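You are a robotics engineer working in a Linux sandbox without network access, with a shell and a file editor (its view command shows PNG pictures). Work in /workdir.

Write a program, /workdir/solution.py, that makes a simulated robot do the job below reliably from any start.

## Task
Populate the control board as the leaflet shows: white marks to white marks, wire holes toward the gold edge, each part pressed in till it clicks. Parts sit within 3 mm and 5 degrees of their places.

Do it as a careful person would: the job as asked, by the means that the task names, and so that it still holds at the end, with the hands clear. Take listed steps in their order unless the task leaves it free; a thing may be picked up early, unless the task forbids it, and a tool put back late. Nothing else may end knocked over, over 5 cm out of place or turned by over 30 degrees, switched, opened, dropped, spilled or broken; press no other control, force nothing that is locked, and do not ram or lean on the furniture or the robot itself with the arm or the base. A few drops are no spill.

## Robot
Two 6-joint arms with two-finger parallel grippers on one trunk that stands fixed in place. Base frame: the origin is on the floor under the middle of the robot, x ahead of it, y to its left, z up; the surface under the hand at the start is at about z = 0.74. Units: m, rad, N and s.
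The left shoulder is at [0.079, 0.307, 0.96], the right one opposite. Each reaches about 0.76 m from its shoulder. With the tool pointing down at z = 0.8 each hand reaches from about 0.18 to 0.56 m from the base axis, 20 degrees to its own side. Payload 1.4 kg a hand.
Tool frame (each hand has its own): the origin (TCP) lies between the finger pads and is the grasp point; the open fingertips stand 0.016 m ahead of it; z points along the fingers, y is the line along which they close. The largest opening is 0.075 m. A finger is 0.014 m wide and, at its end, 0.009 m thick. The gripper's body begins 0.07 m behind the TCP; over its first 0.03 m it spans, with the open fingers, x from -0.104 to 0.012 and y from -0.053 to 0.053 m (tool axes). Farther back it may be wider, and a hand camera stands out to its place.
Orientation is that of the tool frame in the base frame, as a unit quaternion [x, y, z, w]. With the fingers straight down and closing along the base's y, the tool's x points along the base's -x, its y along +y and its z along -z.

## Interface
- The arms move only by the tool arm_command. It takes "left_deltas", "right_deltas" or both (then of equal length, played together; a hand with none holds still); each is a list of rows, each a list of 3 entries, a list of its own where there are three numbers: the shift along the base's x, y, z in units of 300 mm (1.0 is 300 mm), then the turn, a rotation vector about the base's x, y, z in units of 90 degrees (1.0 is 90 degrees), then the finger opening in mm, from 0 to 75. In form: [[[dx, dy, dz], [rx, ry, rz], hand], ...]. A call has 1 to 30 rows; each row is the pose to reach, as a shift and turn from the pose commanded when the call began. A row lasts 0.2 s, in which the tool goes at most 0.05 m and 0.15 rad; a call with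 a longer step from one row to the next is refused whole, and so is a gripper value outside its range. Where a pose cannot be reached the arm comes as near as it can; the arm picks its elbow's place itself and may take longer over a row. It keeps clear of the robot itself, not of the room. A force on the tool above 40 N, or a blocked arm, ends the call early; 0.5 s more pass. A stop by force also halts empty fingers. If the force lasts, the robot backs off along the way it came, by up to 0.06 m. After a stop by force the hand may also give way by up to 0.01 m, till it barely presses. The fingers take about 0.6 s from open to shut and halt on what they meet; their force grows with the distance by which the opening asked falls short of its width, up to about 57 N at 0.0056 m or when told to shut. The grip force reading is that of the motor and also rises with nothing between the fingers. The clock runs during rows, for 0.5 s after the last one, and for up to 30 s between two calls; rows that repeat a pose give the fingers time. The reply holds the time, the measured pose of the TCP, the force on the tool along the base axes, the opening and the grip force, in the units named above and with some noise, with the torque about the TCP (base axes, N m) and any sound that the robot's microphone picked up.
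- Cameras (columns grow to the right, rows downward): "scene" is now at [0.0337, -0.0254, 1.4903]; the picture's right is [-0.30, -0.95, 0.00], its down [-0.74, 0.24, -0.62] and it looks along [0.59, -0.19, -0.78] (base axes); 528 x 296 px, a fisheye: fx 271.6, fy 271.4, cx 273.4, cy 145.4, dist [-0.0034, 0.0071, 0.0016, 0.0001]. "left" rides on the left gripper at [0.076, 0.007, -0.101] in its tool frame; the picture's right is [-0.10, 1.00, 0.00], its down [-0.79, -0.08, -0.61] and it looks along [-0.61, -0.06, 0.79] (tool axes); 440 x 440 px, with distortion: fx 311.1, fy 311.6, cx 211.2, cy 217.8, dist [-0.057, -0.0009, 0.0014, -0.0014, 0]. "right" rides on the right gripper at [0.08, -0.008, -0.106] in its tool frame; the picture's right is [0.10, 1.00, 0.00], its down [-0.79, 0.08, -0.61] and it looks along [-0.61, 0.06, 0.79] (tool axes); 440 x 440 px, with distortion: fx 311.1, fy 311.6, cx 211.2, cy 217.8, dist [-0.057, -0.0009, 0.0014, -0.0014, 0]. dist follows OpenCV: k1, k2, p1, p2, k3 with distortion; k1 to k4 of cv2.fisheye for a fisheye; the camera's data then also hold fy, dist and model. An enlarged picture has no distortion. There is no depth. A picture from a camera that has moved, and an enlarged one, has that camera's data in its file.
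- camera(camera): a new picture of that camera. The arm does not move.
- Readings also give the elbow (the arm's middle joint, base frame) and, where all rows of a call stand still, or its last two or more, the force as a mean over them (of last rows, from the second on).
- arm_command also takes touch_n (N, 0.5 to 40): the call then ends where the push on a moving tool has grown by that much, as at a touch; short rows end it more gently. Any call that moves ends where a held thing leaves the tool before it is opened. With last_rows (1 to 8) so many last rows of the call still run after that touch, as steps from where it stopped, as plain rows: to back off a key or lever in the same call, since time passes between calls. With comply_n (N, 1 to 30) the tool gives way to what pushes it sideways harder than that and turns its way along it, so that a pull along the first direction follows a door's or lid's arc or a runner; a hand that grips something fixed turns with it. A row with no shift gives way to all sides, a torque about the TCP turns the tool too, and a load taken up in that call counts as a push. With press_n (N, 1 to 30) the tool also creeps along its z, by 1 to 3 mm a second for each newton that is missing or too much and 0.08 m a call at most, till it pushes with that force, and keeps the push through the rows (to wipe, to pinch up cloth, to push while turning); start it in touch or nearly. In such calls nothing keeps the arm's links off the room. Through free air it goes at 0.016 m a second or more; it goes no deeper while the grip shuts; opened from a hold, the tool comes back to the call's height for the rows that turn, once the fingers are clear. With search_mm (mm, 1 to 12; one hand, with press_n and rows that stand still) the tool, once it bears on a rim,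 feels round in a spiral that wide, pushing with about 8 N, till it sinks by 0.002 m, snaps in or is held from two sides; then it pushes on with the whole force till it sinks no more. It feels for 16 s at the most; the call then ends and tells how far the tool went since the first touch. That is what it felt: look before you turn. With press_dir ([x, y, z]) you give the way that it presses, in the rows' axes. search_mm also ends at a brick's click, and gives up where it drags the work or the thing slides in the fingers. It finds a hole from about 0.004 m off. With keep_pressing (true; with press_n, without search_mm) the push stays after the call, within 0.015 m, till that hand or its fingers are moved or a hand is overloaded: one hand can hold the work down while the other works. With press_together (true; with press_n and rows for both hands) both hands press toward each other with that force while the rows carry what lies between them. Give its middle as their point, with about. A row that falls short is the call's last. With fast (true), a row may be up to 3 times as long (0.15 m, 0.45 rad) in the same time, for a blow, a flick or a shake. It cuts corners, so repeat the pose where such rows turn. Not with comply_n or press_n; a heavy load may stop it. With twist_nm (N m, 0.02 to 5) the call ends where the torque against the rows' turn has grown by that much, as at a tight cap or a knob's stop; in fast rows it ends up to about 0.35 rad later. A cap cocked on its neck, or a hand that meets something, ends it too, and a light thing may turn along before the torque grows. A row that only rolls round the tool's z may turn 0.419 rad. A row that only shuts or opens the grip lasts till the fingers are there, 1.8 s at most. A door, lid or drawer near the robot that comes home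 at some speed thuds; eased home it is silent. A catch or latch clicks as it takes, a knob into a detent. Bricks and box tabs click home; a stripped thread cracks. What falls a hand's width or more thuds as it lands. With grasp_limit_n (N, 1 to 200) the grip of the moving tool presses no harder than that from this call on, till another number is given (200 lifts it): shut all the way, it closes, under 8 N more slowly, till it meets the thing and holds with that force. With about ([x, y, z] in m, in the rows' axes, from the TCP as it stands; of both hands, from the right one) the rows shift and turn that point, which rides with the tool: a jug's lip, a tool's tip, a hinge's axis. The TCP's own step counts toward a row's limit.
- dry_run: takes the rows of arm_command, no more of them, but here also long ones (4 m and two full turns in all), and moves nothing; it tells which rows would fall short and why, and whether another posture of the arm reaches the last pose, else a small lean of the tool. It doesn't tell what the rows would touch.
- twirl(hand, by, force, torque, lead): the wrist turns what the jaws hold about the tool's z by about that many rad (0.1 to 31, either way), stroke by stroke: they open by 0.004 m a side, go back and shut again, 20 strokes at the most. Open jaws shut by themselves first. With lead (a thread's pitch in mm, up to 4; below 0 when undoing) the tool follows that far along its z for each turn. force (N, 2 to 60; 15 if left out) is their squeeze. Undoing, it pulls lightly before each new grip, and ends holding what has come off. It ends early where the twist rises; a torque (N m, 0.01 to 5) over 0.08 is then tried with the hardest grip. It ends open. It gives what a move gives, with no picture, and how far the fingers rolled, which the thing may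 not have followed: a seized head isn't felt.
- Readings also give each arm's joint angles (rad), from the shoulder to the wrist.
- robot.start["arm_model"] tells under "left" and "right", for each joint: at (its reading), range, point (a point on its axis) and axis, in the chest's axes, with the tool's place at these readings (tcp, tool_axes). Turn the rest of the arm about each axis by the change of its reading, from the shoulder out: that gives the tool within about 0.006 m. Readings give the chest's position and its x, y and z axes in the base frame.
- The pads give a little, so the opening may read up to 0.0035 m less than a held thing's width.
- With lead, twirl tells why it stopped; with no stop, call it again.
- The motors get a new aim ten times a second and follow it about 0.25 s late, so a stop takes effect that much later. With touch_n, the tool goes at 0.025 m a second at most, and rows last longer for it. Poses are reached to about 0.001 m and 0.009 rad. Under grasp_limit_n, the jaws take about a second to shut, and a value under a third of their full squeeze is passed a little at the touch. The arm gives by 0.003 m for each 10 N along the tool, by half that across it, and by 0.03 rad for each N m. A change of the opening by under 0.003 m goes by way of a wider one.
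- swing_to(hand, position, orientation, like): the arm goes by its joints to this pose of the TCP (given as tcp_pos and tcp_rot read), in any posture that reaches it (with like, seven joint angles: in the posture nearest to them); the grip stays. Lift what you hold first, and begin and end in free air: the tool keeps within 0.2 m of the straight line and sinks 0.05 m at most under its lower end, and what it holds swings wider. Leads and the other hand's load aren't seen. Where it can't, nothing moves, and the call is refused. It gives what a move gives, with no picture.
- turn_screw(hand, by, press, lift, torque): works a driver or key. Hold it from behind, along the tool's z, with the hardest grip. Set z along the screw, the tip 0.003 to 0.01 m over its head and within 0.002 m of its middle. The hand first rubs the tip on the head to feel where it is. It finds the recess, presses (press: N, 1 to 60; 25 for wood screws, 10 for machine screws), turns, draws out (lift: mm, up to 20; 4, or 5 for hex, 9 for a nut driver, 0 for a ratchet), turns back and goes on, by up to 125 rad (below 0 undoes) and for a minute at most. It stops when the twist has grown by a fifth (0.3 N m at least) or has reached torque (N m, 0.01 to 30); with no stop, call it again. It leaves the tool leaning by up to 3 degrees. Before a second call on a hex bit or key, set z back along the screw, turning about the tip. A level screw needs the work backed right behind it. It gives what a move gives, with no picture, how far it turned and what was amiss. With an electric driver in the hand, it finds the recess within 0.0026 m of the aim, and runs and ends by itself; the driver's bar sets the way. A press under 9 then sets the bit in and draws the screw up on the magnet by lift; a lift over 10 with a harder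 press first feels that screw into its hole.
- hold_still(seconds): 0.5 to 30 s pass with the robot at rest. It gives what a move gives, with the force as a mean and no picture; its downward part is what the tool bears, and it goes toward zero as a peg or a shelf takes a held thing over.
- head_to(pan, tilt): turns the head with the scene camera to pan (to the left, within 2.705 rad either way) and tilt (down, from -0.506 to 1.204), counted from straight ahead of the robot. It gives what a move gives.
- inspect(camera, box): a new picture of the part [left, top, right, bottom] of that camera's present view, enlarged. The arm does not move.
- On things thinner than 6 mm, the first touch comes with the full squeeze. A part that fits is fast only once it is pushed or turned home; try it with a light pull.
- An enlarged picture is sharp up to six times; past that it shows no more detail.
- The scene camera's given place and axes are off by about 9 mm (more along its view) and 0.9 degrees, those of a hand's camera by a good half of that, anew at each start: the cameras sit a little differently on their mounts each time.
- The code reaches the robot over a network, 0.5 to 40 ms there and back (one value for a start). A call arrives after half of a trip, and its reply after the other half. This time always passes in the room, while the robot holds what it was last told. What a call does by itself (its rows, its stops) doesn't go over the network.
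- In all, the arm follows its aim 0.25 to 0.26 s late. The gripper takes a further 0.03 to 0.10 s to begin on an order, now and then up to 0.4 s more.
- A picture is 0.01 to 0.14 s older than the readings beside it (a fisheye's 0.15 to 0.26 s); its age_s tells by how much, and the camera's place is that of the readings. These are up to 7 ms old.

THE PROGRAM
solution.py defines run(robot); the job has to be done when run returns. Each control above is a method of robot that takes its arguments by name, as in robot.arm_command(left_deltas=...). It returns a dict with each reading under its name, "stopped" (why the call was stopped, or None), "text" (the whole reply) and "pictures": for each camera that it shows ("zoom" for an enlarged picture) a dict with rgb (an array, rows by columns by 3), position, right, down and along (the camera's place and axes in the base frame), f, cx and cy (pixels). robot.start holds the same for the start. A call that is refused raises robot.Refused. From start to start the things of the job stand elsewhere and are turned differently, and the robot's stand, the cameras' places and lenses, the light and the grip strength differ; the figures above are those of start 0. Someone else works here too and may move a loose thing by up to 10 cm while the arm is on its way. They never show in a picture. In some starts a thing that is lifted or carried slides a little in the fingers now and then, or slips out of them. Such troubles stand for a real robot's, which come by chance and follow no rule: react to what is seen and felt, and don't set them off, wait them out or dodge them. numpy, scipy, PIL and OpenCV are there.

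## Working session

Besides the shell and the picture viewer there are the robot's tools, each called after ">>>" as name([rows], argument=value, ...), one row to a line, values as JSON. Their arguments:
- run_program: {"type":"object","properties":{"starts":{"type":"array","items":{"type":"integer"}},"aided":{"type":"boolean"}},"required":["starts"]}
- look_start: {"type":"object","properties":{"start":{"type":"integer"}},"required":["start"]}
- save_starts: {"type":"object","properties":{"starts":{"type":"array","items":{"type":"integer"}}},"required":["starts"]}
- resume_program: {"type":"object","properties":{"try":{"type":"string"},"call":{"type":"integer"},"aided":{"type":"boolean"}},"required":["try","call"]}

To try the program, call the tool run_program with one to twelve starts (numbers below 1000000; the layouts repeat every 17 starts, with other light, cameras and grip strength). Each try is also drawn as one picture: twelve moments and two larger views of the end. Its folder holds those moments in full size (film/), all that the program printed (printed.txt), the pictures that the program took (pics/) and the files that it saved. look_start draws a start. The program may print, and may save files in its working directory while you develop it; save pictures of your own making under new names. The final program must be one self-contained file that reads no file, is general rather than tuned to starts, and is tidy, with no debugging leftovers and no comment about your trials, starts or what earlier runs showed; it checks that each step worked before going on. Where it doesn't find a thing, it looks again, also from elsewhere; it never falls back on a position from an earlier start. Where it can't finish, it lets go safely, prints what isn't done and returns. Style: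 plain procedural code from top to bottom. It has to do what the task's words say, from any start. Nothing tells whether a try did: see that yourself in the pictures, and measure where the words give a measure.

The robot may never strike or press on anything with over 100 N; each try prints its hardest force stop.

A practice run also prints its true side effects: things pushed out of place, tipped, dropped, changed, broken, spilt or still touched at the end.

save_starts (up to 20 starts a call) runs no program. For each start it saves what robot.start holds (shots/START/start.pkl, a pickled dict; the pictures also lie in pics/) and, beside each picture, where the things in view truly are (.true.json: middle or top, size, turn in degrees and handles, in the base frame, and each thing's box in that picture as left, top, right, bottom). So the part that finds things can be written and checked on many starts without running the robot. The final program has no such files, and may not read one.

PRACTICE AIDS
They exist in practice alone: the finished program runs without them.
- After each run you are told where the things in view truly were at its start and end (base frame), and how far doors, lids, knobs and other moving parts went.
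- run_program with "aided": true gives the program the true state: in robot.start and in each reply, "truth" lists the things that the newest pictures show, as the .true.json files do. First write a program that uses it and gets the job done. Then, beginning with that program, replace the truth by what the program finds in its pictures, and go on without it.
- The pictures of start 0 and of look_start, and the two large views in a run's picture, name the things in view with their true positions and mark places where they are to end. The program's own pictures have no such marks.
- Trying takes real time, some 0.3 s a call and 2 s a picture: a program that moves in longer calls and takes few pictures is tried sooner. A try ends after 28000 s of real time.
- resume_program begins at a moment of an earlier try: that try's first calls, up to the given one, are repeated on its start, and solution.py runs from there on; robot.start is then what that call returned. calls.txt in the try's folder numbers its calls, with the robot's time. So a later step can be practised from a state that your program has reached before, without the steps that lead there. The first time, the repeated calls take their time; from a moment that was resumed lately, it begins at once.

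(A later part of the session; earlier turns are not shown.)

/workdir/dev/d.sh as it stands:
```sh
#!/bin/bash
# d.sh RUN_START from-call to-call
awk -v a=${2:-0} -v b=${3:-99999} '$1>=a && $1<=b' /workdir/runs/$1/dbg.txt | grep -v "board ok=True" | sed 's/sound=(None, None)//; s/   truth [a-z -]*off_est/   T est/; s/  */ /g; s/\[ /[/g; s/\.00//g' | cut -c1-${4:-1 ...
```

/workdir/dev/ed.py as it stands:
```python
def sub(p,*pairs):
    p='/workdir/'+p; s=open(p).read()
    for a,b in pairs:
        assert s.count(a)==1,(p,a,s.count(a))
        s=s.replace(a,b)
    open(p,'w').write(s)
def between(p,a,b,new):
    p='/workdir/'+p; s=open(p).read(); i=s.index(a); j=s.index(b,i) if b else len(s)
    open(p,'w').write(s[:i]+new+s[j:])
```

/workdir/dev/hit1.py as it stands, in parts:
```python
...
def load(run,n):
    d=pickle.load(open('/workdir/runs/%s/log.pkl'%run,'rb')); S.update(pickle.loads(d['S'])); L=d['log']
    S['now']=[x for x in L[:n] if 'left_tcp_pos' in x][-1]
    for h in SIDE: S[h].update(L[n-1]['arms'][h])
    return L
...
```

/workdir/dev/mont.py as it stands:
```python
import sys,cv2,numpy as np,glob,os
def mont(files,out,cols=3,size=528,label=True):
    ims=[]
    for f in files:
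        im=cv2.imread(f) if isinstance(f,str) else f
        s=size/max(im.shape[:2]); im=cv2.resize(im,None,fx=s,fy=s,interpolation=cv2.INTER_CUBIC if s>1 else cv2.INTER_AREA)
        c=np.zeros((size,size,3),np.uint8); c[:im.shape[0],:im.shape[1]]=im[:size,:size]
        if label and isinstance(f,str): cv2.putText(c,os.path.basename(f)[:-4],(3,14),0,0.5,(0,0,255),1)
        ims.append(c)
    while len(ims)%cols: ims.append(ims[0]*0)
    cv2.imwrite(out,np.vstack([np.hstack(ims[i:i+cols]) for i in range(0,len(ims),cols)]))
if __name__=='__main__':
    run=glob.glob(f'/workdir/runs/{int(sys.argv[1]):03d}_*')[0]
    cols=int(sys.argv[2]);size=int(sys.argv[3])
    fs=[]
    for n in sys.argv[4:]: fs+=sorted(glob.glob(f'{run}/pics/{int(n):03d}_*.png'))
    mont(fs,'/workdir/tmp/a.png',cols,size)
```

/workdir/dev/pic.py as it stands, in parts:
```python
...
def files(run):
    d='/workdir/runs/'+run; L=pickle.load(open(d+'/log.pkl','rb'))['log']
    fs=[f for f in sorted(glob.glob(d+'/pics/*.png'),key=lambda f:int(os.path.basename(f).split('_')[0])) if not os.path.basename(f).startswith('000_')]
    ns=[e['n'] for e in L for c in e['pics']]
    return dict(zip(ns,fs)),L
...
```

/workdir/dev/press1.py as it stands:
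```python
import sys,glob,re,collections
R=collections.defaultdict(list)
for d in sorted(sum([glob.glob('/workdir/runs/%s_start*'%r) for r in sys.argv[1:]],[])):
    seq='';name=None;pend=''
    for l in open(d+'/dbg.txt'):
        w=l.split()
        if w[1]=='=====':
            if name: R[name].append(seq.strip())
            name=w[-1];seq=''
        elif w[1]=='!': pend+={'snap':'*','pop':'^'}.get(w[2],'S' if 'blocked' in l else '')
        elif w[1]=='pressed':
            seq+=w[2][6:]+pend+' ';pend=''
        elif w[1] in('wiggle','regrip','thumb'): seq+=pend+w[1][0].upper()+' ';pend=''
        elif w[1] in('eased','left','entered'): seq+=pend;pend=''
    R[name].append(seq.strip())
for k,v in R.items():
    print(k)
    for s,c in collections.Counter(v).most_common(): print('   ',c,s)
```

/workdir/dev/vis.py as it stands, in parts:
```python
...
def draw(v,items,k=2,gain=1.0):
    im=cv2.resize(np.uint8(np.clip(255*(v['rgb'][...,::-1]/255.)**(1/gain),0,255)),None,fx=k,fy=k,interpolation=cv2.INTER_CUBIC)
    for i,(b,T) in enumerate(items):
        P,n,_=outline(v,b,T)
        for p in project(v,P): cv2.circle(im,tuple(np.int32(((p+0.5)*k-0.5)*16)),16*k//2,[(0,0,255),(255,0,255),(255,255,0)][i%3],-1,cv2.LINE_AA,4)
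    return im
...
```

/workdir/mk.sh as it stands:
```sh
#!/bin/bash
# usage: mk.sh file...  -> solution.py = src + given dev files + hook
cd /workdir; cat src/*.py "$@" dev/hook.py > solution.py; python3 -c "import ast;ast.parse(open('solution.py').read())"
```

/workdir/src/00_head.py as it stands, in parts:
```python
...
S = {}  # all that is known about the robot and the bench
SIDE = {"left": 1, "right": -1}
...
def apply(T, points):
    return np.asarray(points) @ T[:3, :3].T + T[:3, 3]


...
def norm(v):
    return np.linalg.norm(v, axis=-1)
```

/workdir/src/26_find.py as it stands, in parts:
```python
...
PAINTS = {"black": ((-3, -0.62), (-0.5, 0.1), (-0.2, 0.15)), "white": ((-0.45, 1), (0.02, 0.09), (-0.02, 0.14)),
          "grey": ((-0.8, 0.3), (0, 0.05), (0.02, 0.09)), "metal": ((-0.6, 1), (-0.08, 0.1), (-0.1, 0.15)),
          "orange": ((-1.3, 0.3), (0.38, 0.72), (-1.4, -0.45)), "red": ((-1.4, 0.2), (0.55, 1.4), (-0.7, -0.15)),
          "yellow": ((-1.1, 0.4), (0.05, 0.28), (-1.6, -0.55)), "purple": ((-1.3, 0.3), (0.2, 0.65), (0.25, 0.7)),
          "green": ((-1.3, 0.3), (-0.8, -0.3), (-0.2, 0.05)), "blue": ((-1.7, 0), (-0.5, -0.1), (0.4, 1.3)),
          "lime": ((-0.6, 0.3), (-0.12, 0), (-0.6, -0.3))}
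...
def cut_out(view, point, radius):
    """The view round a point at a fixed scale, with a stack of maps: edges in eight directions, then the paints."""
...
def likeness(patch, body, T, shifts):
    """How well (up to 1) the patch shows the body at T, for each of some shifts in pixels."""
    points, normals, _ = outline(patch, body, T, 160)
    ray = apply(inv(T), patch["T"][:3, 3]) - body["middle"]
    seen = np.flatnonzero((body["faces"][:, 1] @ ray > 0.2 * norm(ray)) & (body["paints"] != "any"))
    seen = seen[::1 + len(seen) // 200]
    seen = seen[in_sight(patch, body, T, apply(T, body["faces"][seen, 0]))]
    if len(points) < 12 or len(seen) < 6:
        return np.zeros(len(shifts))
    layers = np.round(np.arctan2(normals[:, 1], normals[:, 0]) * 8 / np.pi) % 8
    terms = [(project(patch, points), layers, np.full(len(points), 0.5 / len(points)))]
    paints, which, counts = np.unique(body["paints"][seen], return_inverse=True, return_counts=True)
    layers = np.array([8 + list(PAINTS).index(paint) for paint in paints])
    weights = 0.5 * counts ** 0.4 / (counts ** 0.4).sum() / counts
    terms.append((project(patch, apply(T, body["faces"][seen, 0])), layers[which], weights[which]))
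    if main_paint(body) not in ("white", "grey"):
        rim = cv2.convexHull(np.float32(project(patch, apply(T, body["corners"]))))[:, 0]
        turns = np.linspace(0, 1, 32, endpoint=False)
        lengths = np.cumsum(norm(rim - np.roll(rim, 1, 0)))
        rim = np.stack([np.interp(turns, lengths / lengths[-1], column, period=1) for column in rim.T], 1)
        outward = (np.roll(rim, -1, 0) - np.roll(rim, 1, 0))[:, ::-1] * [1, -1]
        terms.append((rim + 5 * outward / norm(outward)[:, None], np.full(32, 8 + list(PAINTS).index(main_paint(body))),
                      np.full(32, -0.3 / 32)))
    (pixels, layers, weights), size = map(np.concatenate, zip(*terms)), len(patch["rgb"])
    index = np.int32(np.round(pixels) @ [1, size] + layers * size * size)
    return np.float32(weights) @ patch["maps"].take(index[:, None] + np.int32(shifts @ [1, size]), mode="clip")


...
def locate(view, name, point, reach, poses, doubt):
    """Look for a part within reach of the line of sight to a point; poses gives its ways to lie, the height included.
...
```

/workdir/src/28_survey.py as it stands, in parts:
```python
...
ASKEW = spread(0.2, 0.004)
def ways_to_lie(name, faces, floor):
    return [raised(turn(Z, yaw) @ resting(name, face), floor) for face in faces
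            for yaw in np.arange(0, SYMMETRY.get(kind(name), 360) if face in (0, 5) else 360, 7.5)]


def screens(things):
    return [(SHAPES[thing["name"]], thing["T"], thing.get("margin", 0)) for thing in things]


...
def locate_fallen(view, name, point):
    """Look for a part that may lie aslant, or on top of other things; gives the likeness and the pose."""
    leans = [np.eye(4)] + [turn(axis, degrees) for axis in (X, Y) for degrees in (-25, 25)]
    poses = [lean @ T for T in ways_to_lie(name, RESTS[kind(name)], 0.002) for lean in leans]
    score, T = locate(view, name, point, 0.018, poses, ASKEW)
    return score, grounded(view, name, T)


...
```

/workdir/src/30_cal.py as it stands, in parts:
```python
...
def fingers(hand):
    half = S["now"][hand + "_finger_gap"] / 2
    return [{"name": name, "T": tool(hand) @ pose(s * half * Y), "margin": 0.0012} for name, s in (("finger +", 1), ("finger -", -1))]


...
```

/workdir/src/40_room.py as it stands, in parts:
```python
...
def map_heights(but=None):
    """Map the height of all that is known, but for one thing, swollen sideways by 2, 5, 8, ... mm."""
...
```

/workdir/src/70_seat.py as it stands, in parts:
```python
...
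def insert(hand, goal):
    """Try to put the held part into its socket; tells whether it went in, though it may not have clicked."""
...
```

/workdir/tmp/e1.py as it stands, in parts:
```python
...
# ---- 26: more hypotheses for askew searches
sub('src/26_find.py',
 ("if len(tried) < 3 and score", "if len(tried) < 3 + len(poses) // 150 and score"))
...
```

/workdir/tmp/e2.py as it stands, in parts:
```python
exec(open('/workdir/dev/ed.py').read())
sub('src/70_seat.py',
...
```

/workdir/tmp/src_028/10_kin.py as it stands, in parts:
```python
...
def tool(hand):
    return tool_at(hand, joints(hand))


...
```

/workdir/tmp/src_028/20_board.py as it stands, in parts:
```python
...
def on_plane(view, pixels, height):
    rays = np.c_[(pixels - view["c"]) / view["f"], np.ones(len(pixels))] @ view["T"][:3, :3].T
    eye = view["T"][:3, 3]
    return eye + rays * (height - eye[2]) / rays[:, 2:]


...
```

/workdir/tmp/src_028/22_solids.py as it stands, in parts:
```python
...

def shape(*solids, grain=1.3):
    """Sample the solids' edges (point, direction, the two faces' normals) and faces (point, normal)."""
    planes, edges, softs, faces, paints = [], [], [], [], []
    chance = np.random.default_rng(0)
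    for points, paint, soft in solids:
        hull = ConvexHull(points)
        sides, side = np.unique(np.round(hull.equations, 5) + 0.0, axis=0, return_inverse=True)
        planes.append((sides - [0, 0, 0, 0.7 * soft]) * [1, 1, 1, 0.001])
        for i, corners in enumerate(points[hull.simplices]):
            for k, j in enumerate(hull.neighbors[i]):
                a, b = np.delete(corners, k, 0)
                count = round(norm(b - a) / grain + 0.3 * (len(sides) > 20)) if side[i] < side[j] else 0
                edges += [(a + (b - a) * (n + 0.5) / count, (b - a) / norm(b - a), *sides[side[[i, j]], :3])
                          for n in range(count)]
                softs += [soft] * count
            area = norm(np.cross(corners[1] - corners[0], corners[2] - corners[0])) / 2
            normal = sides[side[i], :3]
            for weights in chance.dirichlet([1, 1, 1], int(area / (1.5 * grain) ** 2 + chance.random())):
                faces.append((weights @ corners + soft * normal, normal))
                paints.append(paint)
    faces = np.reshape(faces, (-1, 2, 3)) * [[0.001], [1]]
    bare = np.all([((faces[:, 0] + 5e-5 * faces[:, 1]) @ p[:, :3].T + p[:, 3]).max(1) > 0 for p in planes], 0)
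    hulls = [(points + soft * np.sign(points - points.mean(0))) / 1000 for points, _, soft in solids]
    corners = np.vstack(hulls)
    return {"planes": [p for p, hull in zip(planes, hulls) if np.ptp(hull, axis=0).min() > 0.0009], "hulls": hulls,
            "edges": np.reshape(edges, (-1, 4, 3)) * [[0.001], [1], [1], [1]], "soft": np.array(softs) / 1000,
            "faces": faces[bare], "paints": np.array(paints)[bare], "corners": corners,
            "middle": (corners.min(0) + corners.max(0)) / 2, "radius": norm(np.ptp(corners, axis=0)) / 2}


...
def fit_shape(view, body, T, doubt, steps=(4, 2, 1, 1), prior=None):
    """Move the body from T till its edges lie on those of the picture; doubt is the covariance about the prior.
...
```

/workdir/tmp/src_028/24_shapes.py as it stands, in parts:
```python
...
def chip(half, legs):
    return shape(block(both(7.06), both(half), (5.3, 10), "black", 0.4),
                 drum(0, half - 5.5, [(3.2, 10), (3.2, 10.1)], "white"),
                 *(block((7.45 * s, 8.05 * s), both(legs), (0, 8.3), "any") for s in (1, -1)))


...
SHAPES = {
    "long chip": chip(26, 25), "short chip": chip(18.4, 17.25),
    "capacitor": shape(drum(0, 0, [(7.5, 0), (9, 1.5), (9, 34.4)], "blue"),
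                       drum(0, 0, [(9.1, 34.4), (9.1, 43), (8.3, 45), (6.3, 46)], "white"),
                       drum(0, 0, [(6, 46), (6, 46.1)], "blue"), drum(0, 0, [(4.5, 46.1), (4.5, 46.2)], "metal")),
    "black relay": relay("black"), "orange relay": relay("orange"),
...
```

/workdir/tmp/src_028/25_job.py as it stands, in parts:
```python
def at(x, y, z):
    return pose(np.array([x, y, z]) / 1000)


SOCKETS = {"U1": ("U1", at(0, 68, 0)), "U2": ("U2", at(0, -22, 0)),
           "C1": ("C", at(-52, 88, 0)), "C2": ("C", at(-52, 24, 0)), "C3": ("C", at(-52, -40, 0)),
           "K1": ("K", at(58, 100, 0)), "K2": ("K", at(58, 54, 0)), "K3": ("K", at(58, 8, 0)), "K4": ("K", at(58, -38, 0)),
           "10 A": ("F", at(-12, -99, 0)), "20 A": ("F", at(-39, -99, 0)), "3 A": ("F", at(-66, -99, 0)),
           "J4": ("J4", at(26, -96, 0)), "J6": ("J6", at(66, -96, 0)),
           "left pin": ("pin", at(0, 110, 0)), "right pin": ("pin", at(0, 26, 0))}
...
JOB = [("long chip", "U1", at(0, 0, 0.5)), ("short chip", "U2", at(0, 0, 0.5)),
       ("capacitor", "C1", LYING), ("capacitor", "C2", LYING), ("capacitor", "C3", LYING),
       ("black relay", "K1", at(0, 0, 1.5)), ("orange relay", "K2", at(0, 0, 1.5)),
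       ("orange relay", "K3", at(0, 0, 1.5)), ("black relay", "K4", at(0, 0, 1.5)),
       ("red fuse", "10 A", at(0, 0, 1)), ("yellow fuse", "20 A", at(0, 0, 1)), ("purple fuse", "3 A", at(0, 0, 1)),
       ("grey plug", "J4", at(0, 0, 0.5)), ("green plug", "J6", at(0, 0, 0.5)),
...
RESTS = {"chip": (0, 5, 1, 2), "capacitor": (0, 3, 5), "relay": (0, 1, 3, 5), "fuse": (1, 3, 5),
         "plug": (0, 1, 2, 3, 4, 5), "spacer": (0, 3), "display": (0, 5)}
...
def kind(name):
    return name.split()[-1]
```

>>> run_program(starts=[6,7,11,3], aided=true)

```text
start 6: the program ran to its end; ended at 327 s after 216 calls; force stops 0; side effects: none; picture: runs/030_start6/film.png
truly, at the start (base frame, m): long chip middle [0.429, 0.459, 0.745], turned -145.0 degrees; short chip middle [0.261, 0.429, 0.745], turned -34.0 degrees; round blue capacitor middle [0.38, -0.11, 0.767], turned -144.0 degrees; round blue capacitor middle [0.38, -0.16, 0.767], turned -144.0 degrees; round blue capacitor middle [0.38, -0.21, 0.767], turned -144.0 degrees; black plug-in relay middle [0.244, 0.322, 0.755], turned -75.0 degrees; orange plug-in relay middle [0.537, 0.508, 0.755], turned 77.0 degrees; black plug-in relay middle [0.545, 0.228, 0.755], turned 7.0 degrees; red plug-in fuse middle [0.223, -0.067, 0.743], turned -164.0 degrees; yellow plug-in fuse middle [0.205, 0.006, 0.743], turned 100.0 degrees; purple plug-in fuse middle [0.247, -0.202, 0.743], turned -61.0 degrees; green terminal plug middle [0.536, -0.001, 0.751], turned -86.0 degrees; grey terminal plug middle [0.218, -0.245, 0.751], turned -81.0 degrees; white spacer middle [0.392, -0.065, 0.754], turned -77.0 degrees; white spacer middle [0.421, -0.25, 0.754], turned 81.0 degrees; display module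 middle [0.478, 0.359, 0.745], turned -102.0 degrees
truly, at the end (base frame, m): long chip middle [0.34, 0.188, 0.763], turned -89.0 degrees; short chip middle [0.34, 0.098, 0.762], turned -90.0 degrees; round blue capacitor middle [0.233, 0.151, 0.749], turned 85.0 degrees; round blue capacitor middle [0.38, -0.16, 0.767], turned -144.0 degrees; round blue capacitor middle [0.288, 0.207, 0.767], turned -90.0 degrees; black plug-in relay middle [0.244, 0.322, 0.755], turned -75.0 degrees; yellow plug-in fuse middle [0.205, 0.006, 0.743], turned 100.0 degrees; green terminal plug middle [0.536, -0.001, 0.751], turned -86.0 degrees; grey terminal plug middle [0.218, -0.245, 0.751], turned -81.0 degrees; display module middle [0.478, 0.359, 0.745], turned -102.0 degrees; control board middle [0.34, 0.12, 0.763], turned -90.0 degrees
Traceback (most recent call last):
  File "solution.py", line 1948, in run
    _run(robot)
    ~~~~^^^^^^^
  File "solution.py", line 1908, in run
    if place(name, goal):
       ~~~~~^^^^^^^^^^^^
  File "solution.py", line 1894, in place
    look_again(tool(hand)[:3, 3])
    ~~~~~~~~~~^^^^^^^^^^^^^^^^^^^
  File "solution.py", line 1441, in look_again
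    S["loose"] = [other for other in S["loose"] if other is not thing] + [dict(thing, T=T)] * (score > 0.5)
                                                                         ~~~~~~~~~~~~~~~~~~~^~~~~~~~~~~~~~~
TypeError: can't multiply sequence by non-int of type 'numpy.bool'

start 7: the program ran to its end; ended at 315 s after 196 calls; force stops 0; side effects: none; picture: runs/030_start7/film.png
truly, at the start (base frame, m): long chip middle [0.458, 0.326, 0.745], turned -180.0 degrees; short chip middle [0.536, 0.28, 0.745], turned 95.0 degrees; round blue capacitor middle [0.48, -0.26, 0.767], turned -144.0 degrees; round blue capacitor middle [0.48, -0.31, 0.767], turned -144.0 degrees; round blue capacitor middle [0.48, -0.36, 0.767], turned -144.0 degrees; orange plug-in relay middle [0.323, 0.016, 0.755], turned -62.0 degrees; orange plug-in relay middle [0.634, -0.124, 0.755], turned 95.0 degrees; black plug-in relay middle [0.392, 0.227, 0.755], turned -178.0 degrees; yellow plug-in fuse middle [0.429, -0.23, 0.743], turned 110.0 degrees; purple plug-in fuse middle [0.574, -0.1, 0.743], turned 107.0 degrees; green terminal plug middle [0.576, -0.337, 0.751], turned -158.0 degrees; display module middle [0.601, 0.038, 0.745], turned -68.0 degrees; control board middle [0.44, -0.03, 0.763], turned -90.0 degrees
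truly, at the end (base frame, m): long chip middle [0.44, 0.038, 0.761], turned -90.0 degrees; short chip middle [0.44, -0.052, 0.762], turned -90.0 degrees; round blue capacitor middle [0.48, -0.26, 0.767], turned -144.0 degrees; round blue capacitor middle [0.48, -0.31, 0.767], turned -144.0 degrees; round blue capacitor middle [0.389, 0.049, 0.773], turned -68.0 degrees; black plug-in relay middle [0.448, 0.183, 0.755], turned 3.0 degrees; orange plug-in relay middle [0.323, 0.016, 0.755], turned -62.0 degrees; orange plug-in relay middle [0.634, -0.124, 0.755], turned 95.0 degrees; black plug-in relay middle [0.392, 0.227, 0.755], turned -178.0 degrees; red plug-in fuse middle [0.626, -0.223, 0.743], turned 78.0 degrees; yellow plug-in fuse middle [0.429, -0.23, 0.743], turned 110.0 degrees; purple plug-in fuse middle [0.574, -0.1, 0.743], turned 107.0 degrees; green terminal plug middle [0.576, -0.337, 0.751], turned -158.0 degrees; grey terminal plug middle [0.594, -0.151, 0.751], turned -14.0 degrees; white spacer middle [0.625, -0.311, 0.754], turned -178.0 degrees; white spacer middle [0.588, -0.189, 0.754], turned 123.0 degrees
Traceback (most recent call last):
  File "solution.py", line 1948, in run
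    _run(robot)
    ~~~~^^^^^^^
  File "solution.py", line 1908, in run
    if place(name, goal):
       ~~~~~^^^^^^^^^^^^
  File "solution.py", line 1894, in place
    look_again(tool(hand)[:3, 3])
    ~~~~~~~~~~^^^^^^^^^^^^^^^^^^^
  File "solution.py", line 1441, in look_again
    S["loose"] = [other for other in S["loose"] if other is not thing] + [dict(thing, T=T)] * (score > 0.5)
                                                                         ~~~~~~~~~~~~~~~~~~~^~~~~~~~~~~~~~~
TypeError: can't multiply sequence by non-int of type 'numpy.bool'

start 11: the program ran to its end; ended at 178 s after 89 calls; force stops 0; side effects: none; picture: runs/030_start11/film.png
truly, at the start (base frame, m): long chip middle [0.268, 0.201, 0.745], turned 104.0 degrees; short chip middle [0.28, 0.27, 0.745], turned -79.0 degrees; round blue capacitor middle [0.38, -0.21, 0.767], turned -144.0 degrees; round blue capacitor middle [0.38, -0.26, 0.767], turned -144.0 degrees; round blue capacitor middle [0.38, -0.31, 0.767], turned -144.0 degrees; black plug-in relay middle [0.344, 0.378, 0.755], turned -21.0 degrees; orange plug-in relay middle [0.317, 0.432, 0.755], turned -5.0 degrees; orange plug-in relay middle [0.574, 0.266, 0.755], turned -5.0 degrees; black plug-in relay middle [0.338, 0.3, 0.755], turned 179.0 degrees; red plug-in fuse middle [0.437, -0.364, 0.743], turned -27.0 degrees; yellow plug-in fuse middle [0.484, -0.01, 0.743], turned -8.0 degrees; purple plug-in fuse middle [0.537, -0.075, 0.743], turned 175.0 degrees; green terminal plug middle [0.228, -0.171, 0.751], turned -165.0 degrees; grey terminal plug middle [0.53, -0.241, 0.751], turned -9.0 degrees; white spacer middle [0.547, 0.076, 0.754], turned -113.0 degrees; white spacer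 middle [0.383, 0.216, 0.754], turned -28.0 degrees
truly, at the end (base frame, m): long chip middle [0.362, 0.056, 0.761], turned -126.0 degrees; short chip middle [0.28, 0.27, 0.745], turned -79.0 degrees; round blue capacitor middle [0.38, -0.21, 0.767], turned -144.0 degrees; round blue capacitor middle [0.38, -0.26, 0.767], turned -144.0 degrees; round blue capacitor middle [0.38, -0.31, 0.767], turned -144.0 degrees; black plug-in relay middle [0.344, 0.378, 0.755], turned -21.0 degrees; orange plug-in relay middle [0.317, 0.432, 0.755], turned -5.0 degrees; black plug-in relay middle [0.338, 0.3, 0.755], turned 179.0 degrees; yellow plug-in fuse middle [0.484, -0.01, 0.743], turned -8.0 degrees; green terminal plug middle [0.228, -0.171, 0.751], turned -165.0 degrees; white spacer middle [0.383, 0.216, 0.754], turned -28.0 degrees; display module middle [0.512, 0.279, 0.745], turned 91.0 degrees; control board middle [0.34, 0.02, 0.763], turned -90.0 degrees; leaflet middle [0.732, 0.029, 0.873], turned -86.0 degrees
Traceback (most recent call last):
  File "solution.py", line 1948, in run
    _run(robot)
    ~~~~^^^^^^^
  File "solution.py", line 1908, in run
    if place(name, goal):
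       ~~~~~^^^^^^^^^^^^
  File "solution.py", line 1894, in place
    look_again(tool(hand)[:3, 3])
    ~~~~~~~~~~^^^^^^^^^^^^^^^^^^^
  File "solution.py", line 1441, in look_again
    S["loose"] = [other for other in S["loose"] if other is not thing] + [dict(thing, T=T)] * (score > 0.5)
                                                                         ~~~~~~~~~~~~~~~~~~~^~~~~~~~~~~~~~~
TypeError: can't multiply sequence by non-int of type 'numpy.bool'

start 3: the program ran to its end; ended at 173 s after 86 calls; force stops 0; side effects: none; picture: runs/030_start3/film.png
truly, at the start (base frame, m): long chip middle [0.348, 0.223, 0.745], turned -39.0 degrees; short chip middle [0.349, 0.393, 0.745], turned 177.0 degrees; round blue capacitor middle [0.48, -0.21, 0.767], turned -144.0 degrees; round blue capacitor middle [0.48, -0.26, 0.767], turned -144.0 degrees; round blue capacitor middle [0.48, -0.31, 0.767], turned -144.0 degrees; black plug-in relay middle [0.662, 0.138, 0.755], turned 72.0 degrees; orange plug-in relay middle [0.52, 0.28, 0.755], turned 111.0 degrees; orange plug-in relay middle [0.583, 0.123, 0.755], turned 120.0 degrees; black plug-in relay middle [0.602, -0.048, 0.755], turned 1.0 degrees; red plug-in fuse middle [0.411, -0.413, 0.743], turned -173.0 degrees; yellow plug-in fuse middle [0.427, -0.175, 0.743], turned -98.0 degrees; purple plug-in fuse middle [0.349, -0.429, 0.743], turned -151.0 degrees; green terminal plug middle [0.64, -0.22, 0.751], turned 95.0 degrees; white spacer middle [0.65, -0.153, 0.754], turned -93.0 degrees; white spacer middle [0.519, -0.165, 0.754], turned -106.0 degrees; display module middle [0.559, 0.433, 0.745], turned -55.0 degrees
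truly, at the end (base frame, m): long chip middle [0.367, 0.112, 0.761], turned -90.0 degrees; short chip middle [0.349, 0.393, 0.745], turned 177.0 degrees; round blue capacitor middle [0.48, -0.21, 0.767], turned -144.0 degrees; round blue capacitor middle [0.48, -0.26, 0.767], turned -144.0 degrees; round blue capacitor middle [0.48, -0.31, 0.767], turned -144.0 degrees; black plug-in relay middle [0.662, 0.138, 0.755], turned 72.0 degrees; orange plug-in relay middle [0.583, 0.123, 0.755], turned 120.0 degrees; black plug-in relay middle [0.602, -0.048, 0.755], turned 1.0 degrees; yellow plug-in fuse middle [0.427, -0.175, 0.743], turned -98.0 degrees; purple plug-in fuse middle [0.349, -0.429, 0.743], turned -151.0 degrees; green terminal plug middle [0.64, -0.22, 0.751], turned 95.0 degrees; grey terminal plug middle [0.517, -0.369, 0.751], turned -47.0 degrees; white spacer middle [0.65, -0.153, 0.754], turned -93.0 degrees; white spacer middle [0.519, -0.165, 0.754], turned -106.0 degrees; display module middle [0.559, 0.433, 0.745], turned -55.0 degrees; control board middle [0.44, 0.02, 0.763], turned -90.0 degrees
Traceback (most recent call last):
  File "solution.py", line 1948, in run
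    _run(robot)
    ~~~~^^^^^^^
  File "solution.py", line 1908, in run
    if place(name, goal):
       ~~~~~^^^^^^^^^^^^
  File "solution.py", line 1894, in place
    look_again(tool(hand)[:3, 3])
    ~~~~~~~~~~^^^^^^^^^^^^^^^^^^^
  File "solution.py", line 1441, in look_again
    S["loose"] = [other for other in S["loose"] if other is not thing] + [dict(thing, T=T)] * (score > 0.5)
                                                                         ~~~~~~~~~~~~~~~~~~~^~~~~~~~~~~~~~~
TypeError: can't multiply sequence by non-int of type 'numpy.bool'
```

```bash
cd /workdir && sed -i 's/ + \[dict(thing, T=T)\] \* (score > 0.5)/ + [dict(thing, T=T)] * int(score > 0.5)/' src/60_pick.py && ./mk.sh; for s in 6 7 11 3; do echo == $s; dev/d.sh 030_start$s 0 9999 170 | grep -A1 "DROP\|fallen\|survey\|closer\|stands\|thumb\|learnt" | grep -v "^--\|LOST\|choice"; done; python3 dev/press1.py 030; python3 - <<'E'
import glob,sys
sys.path.insert(0,'dev')
from mont import mont
mont(sorted(glob.glob('runs/030_*/d*closer.jpg'))+sorted(glob.glob('runs/030_*/d*stands.jpg'))[:4],'tmp/a.png',4,400)
E
```

```text
== 6
36 learnt left n=10 fit=[2.1 11.1 10.6 -75.4 -2.2 59.1 -11.8 7.2 -3. 0.6 -1.8 3.1 2. -20.3 0.3 -9.9 12.5 0.5] table=[510.6 -4.6 -13.5]
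61 learnt right n=10 fit=[2.4 4.2 6.6 -25. 26. -46.4 1.5 -5.3 -2.9 -5.1 1.4 17.1 -1.6 -8. 2.9 0.2 12.4 2.1] table=[494.8 -7.5 -10.8]
61 ===== long chip
92 stands score=0.72 miss=[0.4 -0.3 1.2] turned=17.12
92 thumb cost=0 tilt=-0
96 ! snap None []
199 DROP at=[-68.4 4. 41.2]
212 fallen capacitor score=0.82 at=[-107. 30.8 -6.6]
212 survey [('capacitor', 0.77)] []
216 closer capacitor score=0.85 at=[-106.6 31.4 -6.2] up=[0.5 0.9 -0.1]
216 T est=[-0.4 -0.4 -0.8] yaw=85 tilt=94 est_tilt=95.08
== 7
38 learnt left n=10 fit=[-0.5 1.5 1.4 70. 4.3 -16.9 7.3 -4.8 1.4 -8.5 -2.4 2.7 -1.2 -6. -3. 18. -1.2 -3.6] table=[508. -2.2 -16.4]
61 learnt right n=10 fit=[-6.1 7.7 3.4 -10. -40.1 -3.4 -7.5 -16.8 -0. 3.9 -1. -2.9 -3. -14.6 -5.8 2.7 -4. -2.3] table=[515.6 -4.9 -12.1]
61 ===== long chip
113 stands score=0.71 miss=[-1.5 -0.2 5.1] turned=32.14
113 thumb cost=0 tilt=-0
119 pressed force=5 miss=[0.4 4. 0. -0.5 0.7 1.6] felt=[-1.9 0.9 6.3]
179 DROP at=[-42.7 81.6 42.6]
192 fallen capacitor score=0.87 at=[-51.5 80.2 19.8]
192 survey [('capacitor', 0.82)] []
196 closer capacitor score=0.84 at=[-50.3 79.3 17.8] up=[-0.1 0.9 0.4]
196 T est=[-0.7 -0.3 -0.8] yaw=-68 tilt=110 est_tilt=67.43
== 11
37 learnt left n=10 fit=[-2.6 10.8 5.8 23.5 -20.4 -0. -0.9 -1.5 0.8 5.2 -3.2 -1. 2.1 -17.8 2.4 -0.5 -7.2 -3.2] table=[485.3 -3.2 -14.4]
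61 learnt right n=10 fit=[9. 7.6 9. 22.9 65.4 10.6 1.5 -4.8 -1.1 -4.1 8.4 2.4 -0.8 -11.2 8.3 -2.6 -6.1 -0.2] table=[485.9 -4.4 -13.7]
61 ===== long chip
72 DROP at=[11.7 38.4 45. ]
85 fallen long chip score=0.84 at=[22.9 35.6 6.1]
85 survey [('long chip', 0.79)] []
89 closer long chip score=0.68 at=[21.7 35.9 5.4] up=[-0.1 0. 1. ]
89 T est=[0.3 0.1 -0.4] yaw=-126 tilt=180 est_tilt=6.24
== 3
36 learnt left n=10 fit=[-4.8 15.8 10.2 -27.9 -35.5 19.9 2.9 -7.5 -0.5 7.5 -2.5 -3.5 2.7 -23.9 4.9 0.5 7.7 -1.5] table=[500. -6.9 -11.1]
60 learnt right n=10 fit=[-3.3 22.4 7.7 -6.7 -20.1 28.1 12.3 -1.4 1.1 -0.2 2.4 -1.7 -0.6 -29.2 -2.3 4.4 2. -2.3] table=[502.3 -6.8 -9.5]
60 ===== long chip
69 DROP at=[-72.3 89.2 27.7]
82 fallen long chip score=0.71 at=[-73.1 91.3 11.4]
82 fallen long chip score=0.74 at=[-88.7 98.6 11.1]
82 fallen green plug score=0.70 at=[-74.3 54.3 16.1]
82 fallen green plug score=0.67 at=[-73. 116.2 17.3]
82 survey [('green plug', 0.77), ('long chip', 0.69)] []
86 closer long chip score=0.80 at=[-72.5 92.4 6.8] up=[0.1 0. 1. ]
86 T est=[-0.5 -0.4 -1.8] yaw=-90 tilt=0 est_tilt=4.66
chip
    2 
    2 5 12*
    1 5 12 W 5 12 T 5*
    1 5 12 W 5 12 T 5 12*
capacitor
    2 
    1 5 12*
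```

View /workdir/tmp/a.png

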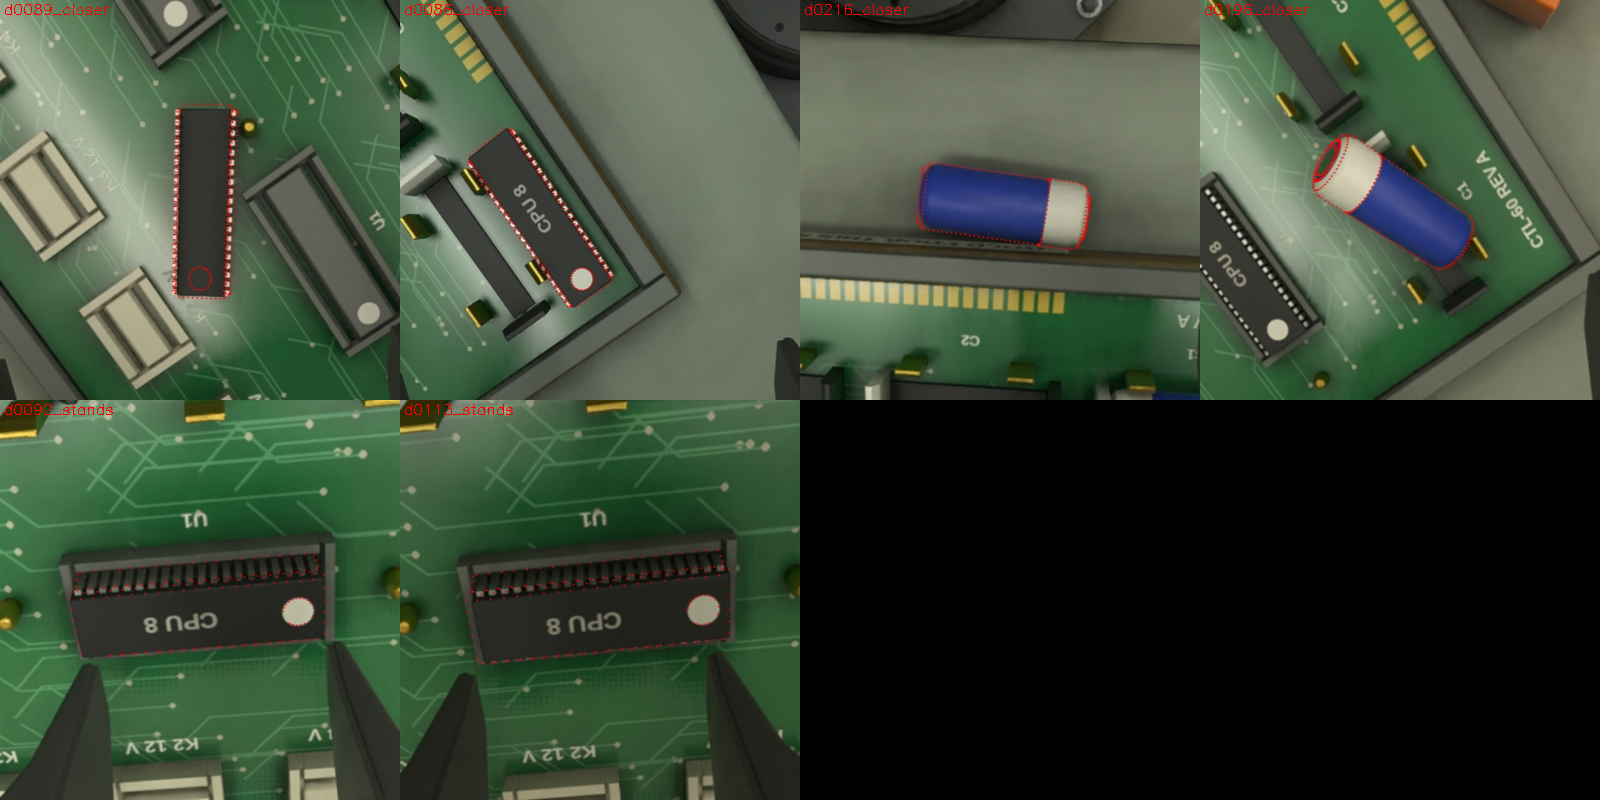

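```bash
cd /workdir && cat > dev/at.py <<'E'
exec(open('/workdir/dev/vis.py').read())
from pic import files
def dbg(*a,**k):
    k.pop('draw',None); print(*a,{n:(np.round(v,2) if not isinstance(v,(str,list)) else v) for n,v in k.items()})
_C={}
def state(run,n):
    """S as it was at call n (fixed: furniture and the parts seated before), and the view of that call"""
    if run not in _C:
        d=pickle.load(open('/workdir/runs/%s/log.pkl'%run,'rb')); _C.clear(); _C[run]=d,files(run)[0],[l.split() for l in open('/workdir/runs/%s/dbg.txt'%run)]
    d,F,D=_C[run]; L=d['log']; e=L[n-1]
    S.clear(); S.update(pickle.loads(d['S']))
    S['now']=[x for x in L[:n] if 'left_tcp_pos' in x][-1]
    for h in SIDE: S[h].update(e['arms'][h])
    done=sum(1 for l in D if l[1]=='=====' and int(l[0])<n)-1
    goals=[SOCKETS[s][1]@p for _,s,p in JOB[:max(done,0)]]
    S['fixed']=[t for t in S['fixed'] if kind(t['name']) not in RESTS or any(np.allclose(t['T'],g) for g in goals)]
    S['steps']=JOB[max(done,0):]; S['loose']=[]; map_heights()
    return view_of(run,n)
def view_of(run,n):
    d,F,D=_C[run]; e=d['log'][n-1]
    if n not in F: return None
    cam=e['args']['camera']; p=e['pics'].get('zoom') or e['pics'][cam]
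    v={'rgb':np.ascontiguousarray(cv2.imread(F[n])[...,::-1]),'f':p['f'],'c':np.array([p['cx'],p['cy']])}
    if cam=='scene': v['T']=e['scene']
    else: v.update(T=tool(cam)@S[cam]['mount'],fingers=fingers(cam),table=S[cam].get('table'))
    return v
def truth_at(run,n):
    B=np.r_[np.round((-S['base'][:2,3]-[0.34,0.02])/0.05)*0.05+[0.34,0.02],0.756]
    return [dict(t,m=np.array(t['centre'])-B) for t in _C[run][0]['log'][n-1].get('truth',[])]
def events(pattern,tag):
    for d in sorted(glob.glob('/workdir/runs/'+pattern)):
        if os.path.exists(d+'/dbg.txt'):
            for l in open(d+'/dbg.txt'):
                w=l.split()
                if w[1]==tag: yield os.path.basename(d),int(w[0]),l
E
cat > dev/fall1.py <<'E'
exec(open('/workdir/dev/at.py').read())
import re,time
ims=[]
for pat in sys.argv[1:]:
  for run,n,l in events(pat,'closer'):
    name=l.split('closer ')[1].split(' score')[0]; v=state(run,n); v['screens']=screens(v['fingers']+S['fixed'])
    p=on_plane(v,np.array([v['rgb'].shape[1::-1]])/2,float(l.split('at=[')[1].split(']')[0].split()[2])/1e3)[0]
    t0=time.time(); sc,T=locate_fallen(v,name,p); m=apply(T,SHAPES[name]['middle'])
    t=min(truth_at(run,n),key=lambda t:norm(t['m']-m),default=None)
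    print(len(ims),run,n,name,'%.2f'%sc,'up',np.round(T[2,:3],1),'tilt %.0f'%np.degrees(np.arccos(T[2,2])),t and (t['name'][-8:],np.round((t['m']-m)*1e3,1),t.get('tilt')),'%.0fs'%(time.time()-t0),flush=True)
    ims.append(draw(v,[(SHAPES[name],T)],1))
mont(ims,'/workdir/tmp/a.png',min(6,len(ims)),300)
E
cat > tmp/e3.py <<'E'
exec(open('/workdir/dev/ed.py').read())
sub('src/26_find.py',("    weights = 0.5 * counts ** 0.4 / (counts ** 0.4).sum() / counts\n","    shares = counts ** body[\"by area\"]\n    weights = 0.5 * shares / shares.sum() / counts\n"))
sub('src/22_solids.py',('def shape(*solids, grain=1.3):\n    """Sample the solids\' edges (point, direction, the two faces\' normals) and faces (point, normal)."""',
 'def shape(*solids, grain=1.3, by_area=0.4):\n    """Sample the solids\' edges (point, direction, the two faces\' normals) and faces (point, normal).\n\n    With by_area 0 a small mark counts as much as any other paint when the shape is looked for.\n    """'),
 ('"corners": corners,\n','"by area": by_area, "corners": corners,\n'))
sub('src/24_shapes.py',('(0, 8.3), "any") for s in (1, -1)))','(0, 8.3), "any") for s in (1, -1)), by_area=0)'))
E
python3 tmp/e3.py; OMP_NUM_THREADS=1 python3 dev/fall1.py '030*'; cat dev/sv2.py | head -30
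```

```text
0 030_start11 89 long chip 0.76 up [-0.1  0.2  1. ] tilt 11 ('ong chip', array([-0.1,  0.4, -1.8]), 180) 3s
1 030_start3 86 long chip 0.86 up [-0. -0.  1.] tilt 2 ('ong chip', array([-0.5, -0.3, -0.5]), 0) 4s
2 030_start6 216 capacitor 0.85 up [-0.   1.  -0.1] tilt 95 ('apacitor', array([-0.3, -0.5, -0.9]), 94) 1s
3 030_start7 196 capacitor 0.84 up [-0.1  0.9  0.4] tilt 67 ('apacitor', array([-0.7, -0.3, -0.8]), 110) 1s
exec(open('/workdir/dev/col2.py').read().split("if __name__")[0])
cases=[(1,'green plug'),(2,'black relay'),(2,'grey plug'),(2,'display'),(3,'green plug'),(3,'display'),(6,'capacitor'),(6,'red fuse'),(7,'green plug'),(8,'grey plug'),(10,'display'),(12,'red fuse'),(12,'green plug'),(16,'green plug')]
ims=[]
for s,n in cases:
    V=[viewof(w,w['T']) for w in SV[s]['views']]; v=stitched(V[1:9])
    S['fixed']=[dict(name='frame',T=np.eye(4)),dict(name='leaflet',T=find_leaflet(V[-1])),dict(name='capacitor rack',T=at(40,-280,0)),dict(name='fuse rack',T=at(-65,-280,0))]; v['screens']=screens(S['fixed'])
    sp=spots_like(v,n,S['fixed']); res=[]
    for t in SV[s]['things']:
        if model_name(t['name'])!=n: continue
        T0=true_pose(t,-1 if 'fuse' in n else 1); P=t['centre']; Q=on_plane(v,project(v,P)[None],TABLE+0.008)[0]
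        d=norm(sp-Q).min() if len(sp) else 1
        sc,T=locate(v,n,sp[norm(sp-Q).argmin()] if d<0.02 else P,0.015,ways_to_lie(n,RESTS[kind(n)][:1],floor_under(P) if n=='capacitor' else TABLE),FLAT)
        res.append((sc-d*10,sc,d,T,T0,P))
    _,sc,d,T,T0,P=min(res,key=lambda r:r[0])
    p=cut_out(v,P,0.06 if n=='display' else 0.03);p['screens']=v['screens'];k=300/len(p['rgb']); im=cv2.resize(p['rgb'][...,::-1],(300,300),interpolation=cv2.INTER_CUBIC)
    T0=fit_shape(v,SHAPES[n],T0,FLAT,(1,1))[0]
    for col,TT in(((0,0,255),T),):
        for q in project(p,outline(p,SHAPES[n],TT)[0]): cv2.circle(im,tuple(np.int32(((q+0.5)*k-0.5)*16)),14,col,-1,cv2.LINE_AA,4)
    cv2.putText(im,'%d %.2f d%.0f %.2f/%.2f'%(s,sc,d*1e3,likeness(p,SHAPES[n],T,np.zeros((1,2),int))[0],likeness(p,SHAPES[n],T0,np.zeros((1,2),int))[0]),(5,20),0,0.6,(255,255,255),2); ims.append(im)
ims+=[ims[0]*0]*5
cv2.imwrite('/workdir/tmp/b.png',np.vstack([np.hstack(ims[i:i+5]) for i in(0,5,10)]))
```

```bash
cd /workdir && cat > tmp/t1.py <<'E'
exec(open('/workdir/dev/at.py').read())
v=state('030_start11',89); v['screens']=screens(v['fingers']+S['fixed']); name='long chip'; ims=[]
p=np.array([.0217,.0359,.0054]); patch=cut_out(v,p,0.05)
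for f in (0,5):
    sc,T=locate(v,name,p,0.018,ways_to_lie(name,(f,),0.002),ASKEW)
    print(f,sc,T[2,:3],apply(T,SHAPES[name]['middle'])*1e3,likeness(patch,SHAPES[name],T,np.zeros((1,2),int)),fit_shape(v,SHAPES[name],T,ASKEW,(1,))[2])
    ims.append(draw(v,[(SHAPES[name],T)],2)[150:800,250:700])
for k in ('black','white'): ims.append(cv2.cvtColor(np.uint8(255*patch['maps'][8+list(PAINTS).index(k)]),8))
mont(ims,'/workdir/tmp/a.png',4,450)
E
OMP_NUM_THREADS=1 python3 tmp/t1.py
```

```text
0 0.7470176345392301 [-0.0024  0.1591  0.9873] [21.7922 35.6701  0.927 ] [0.7664] 0.7686803783183275
5 0.6876662989773761 [-0.0122 -0.0239 -0.9996] [22.1241 35.8806  4.9879] [0.5962] 0.9022855294496633
```

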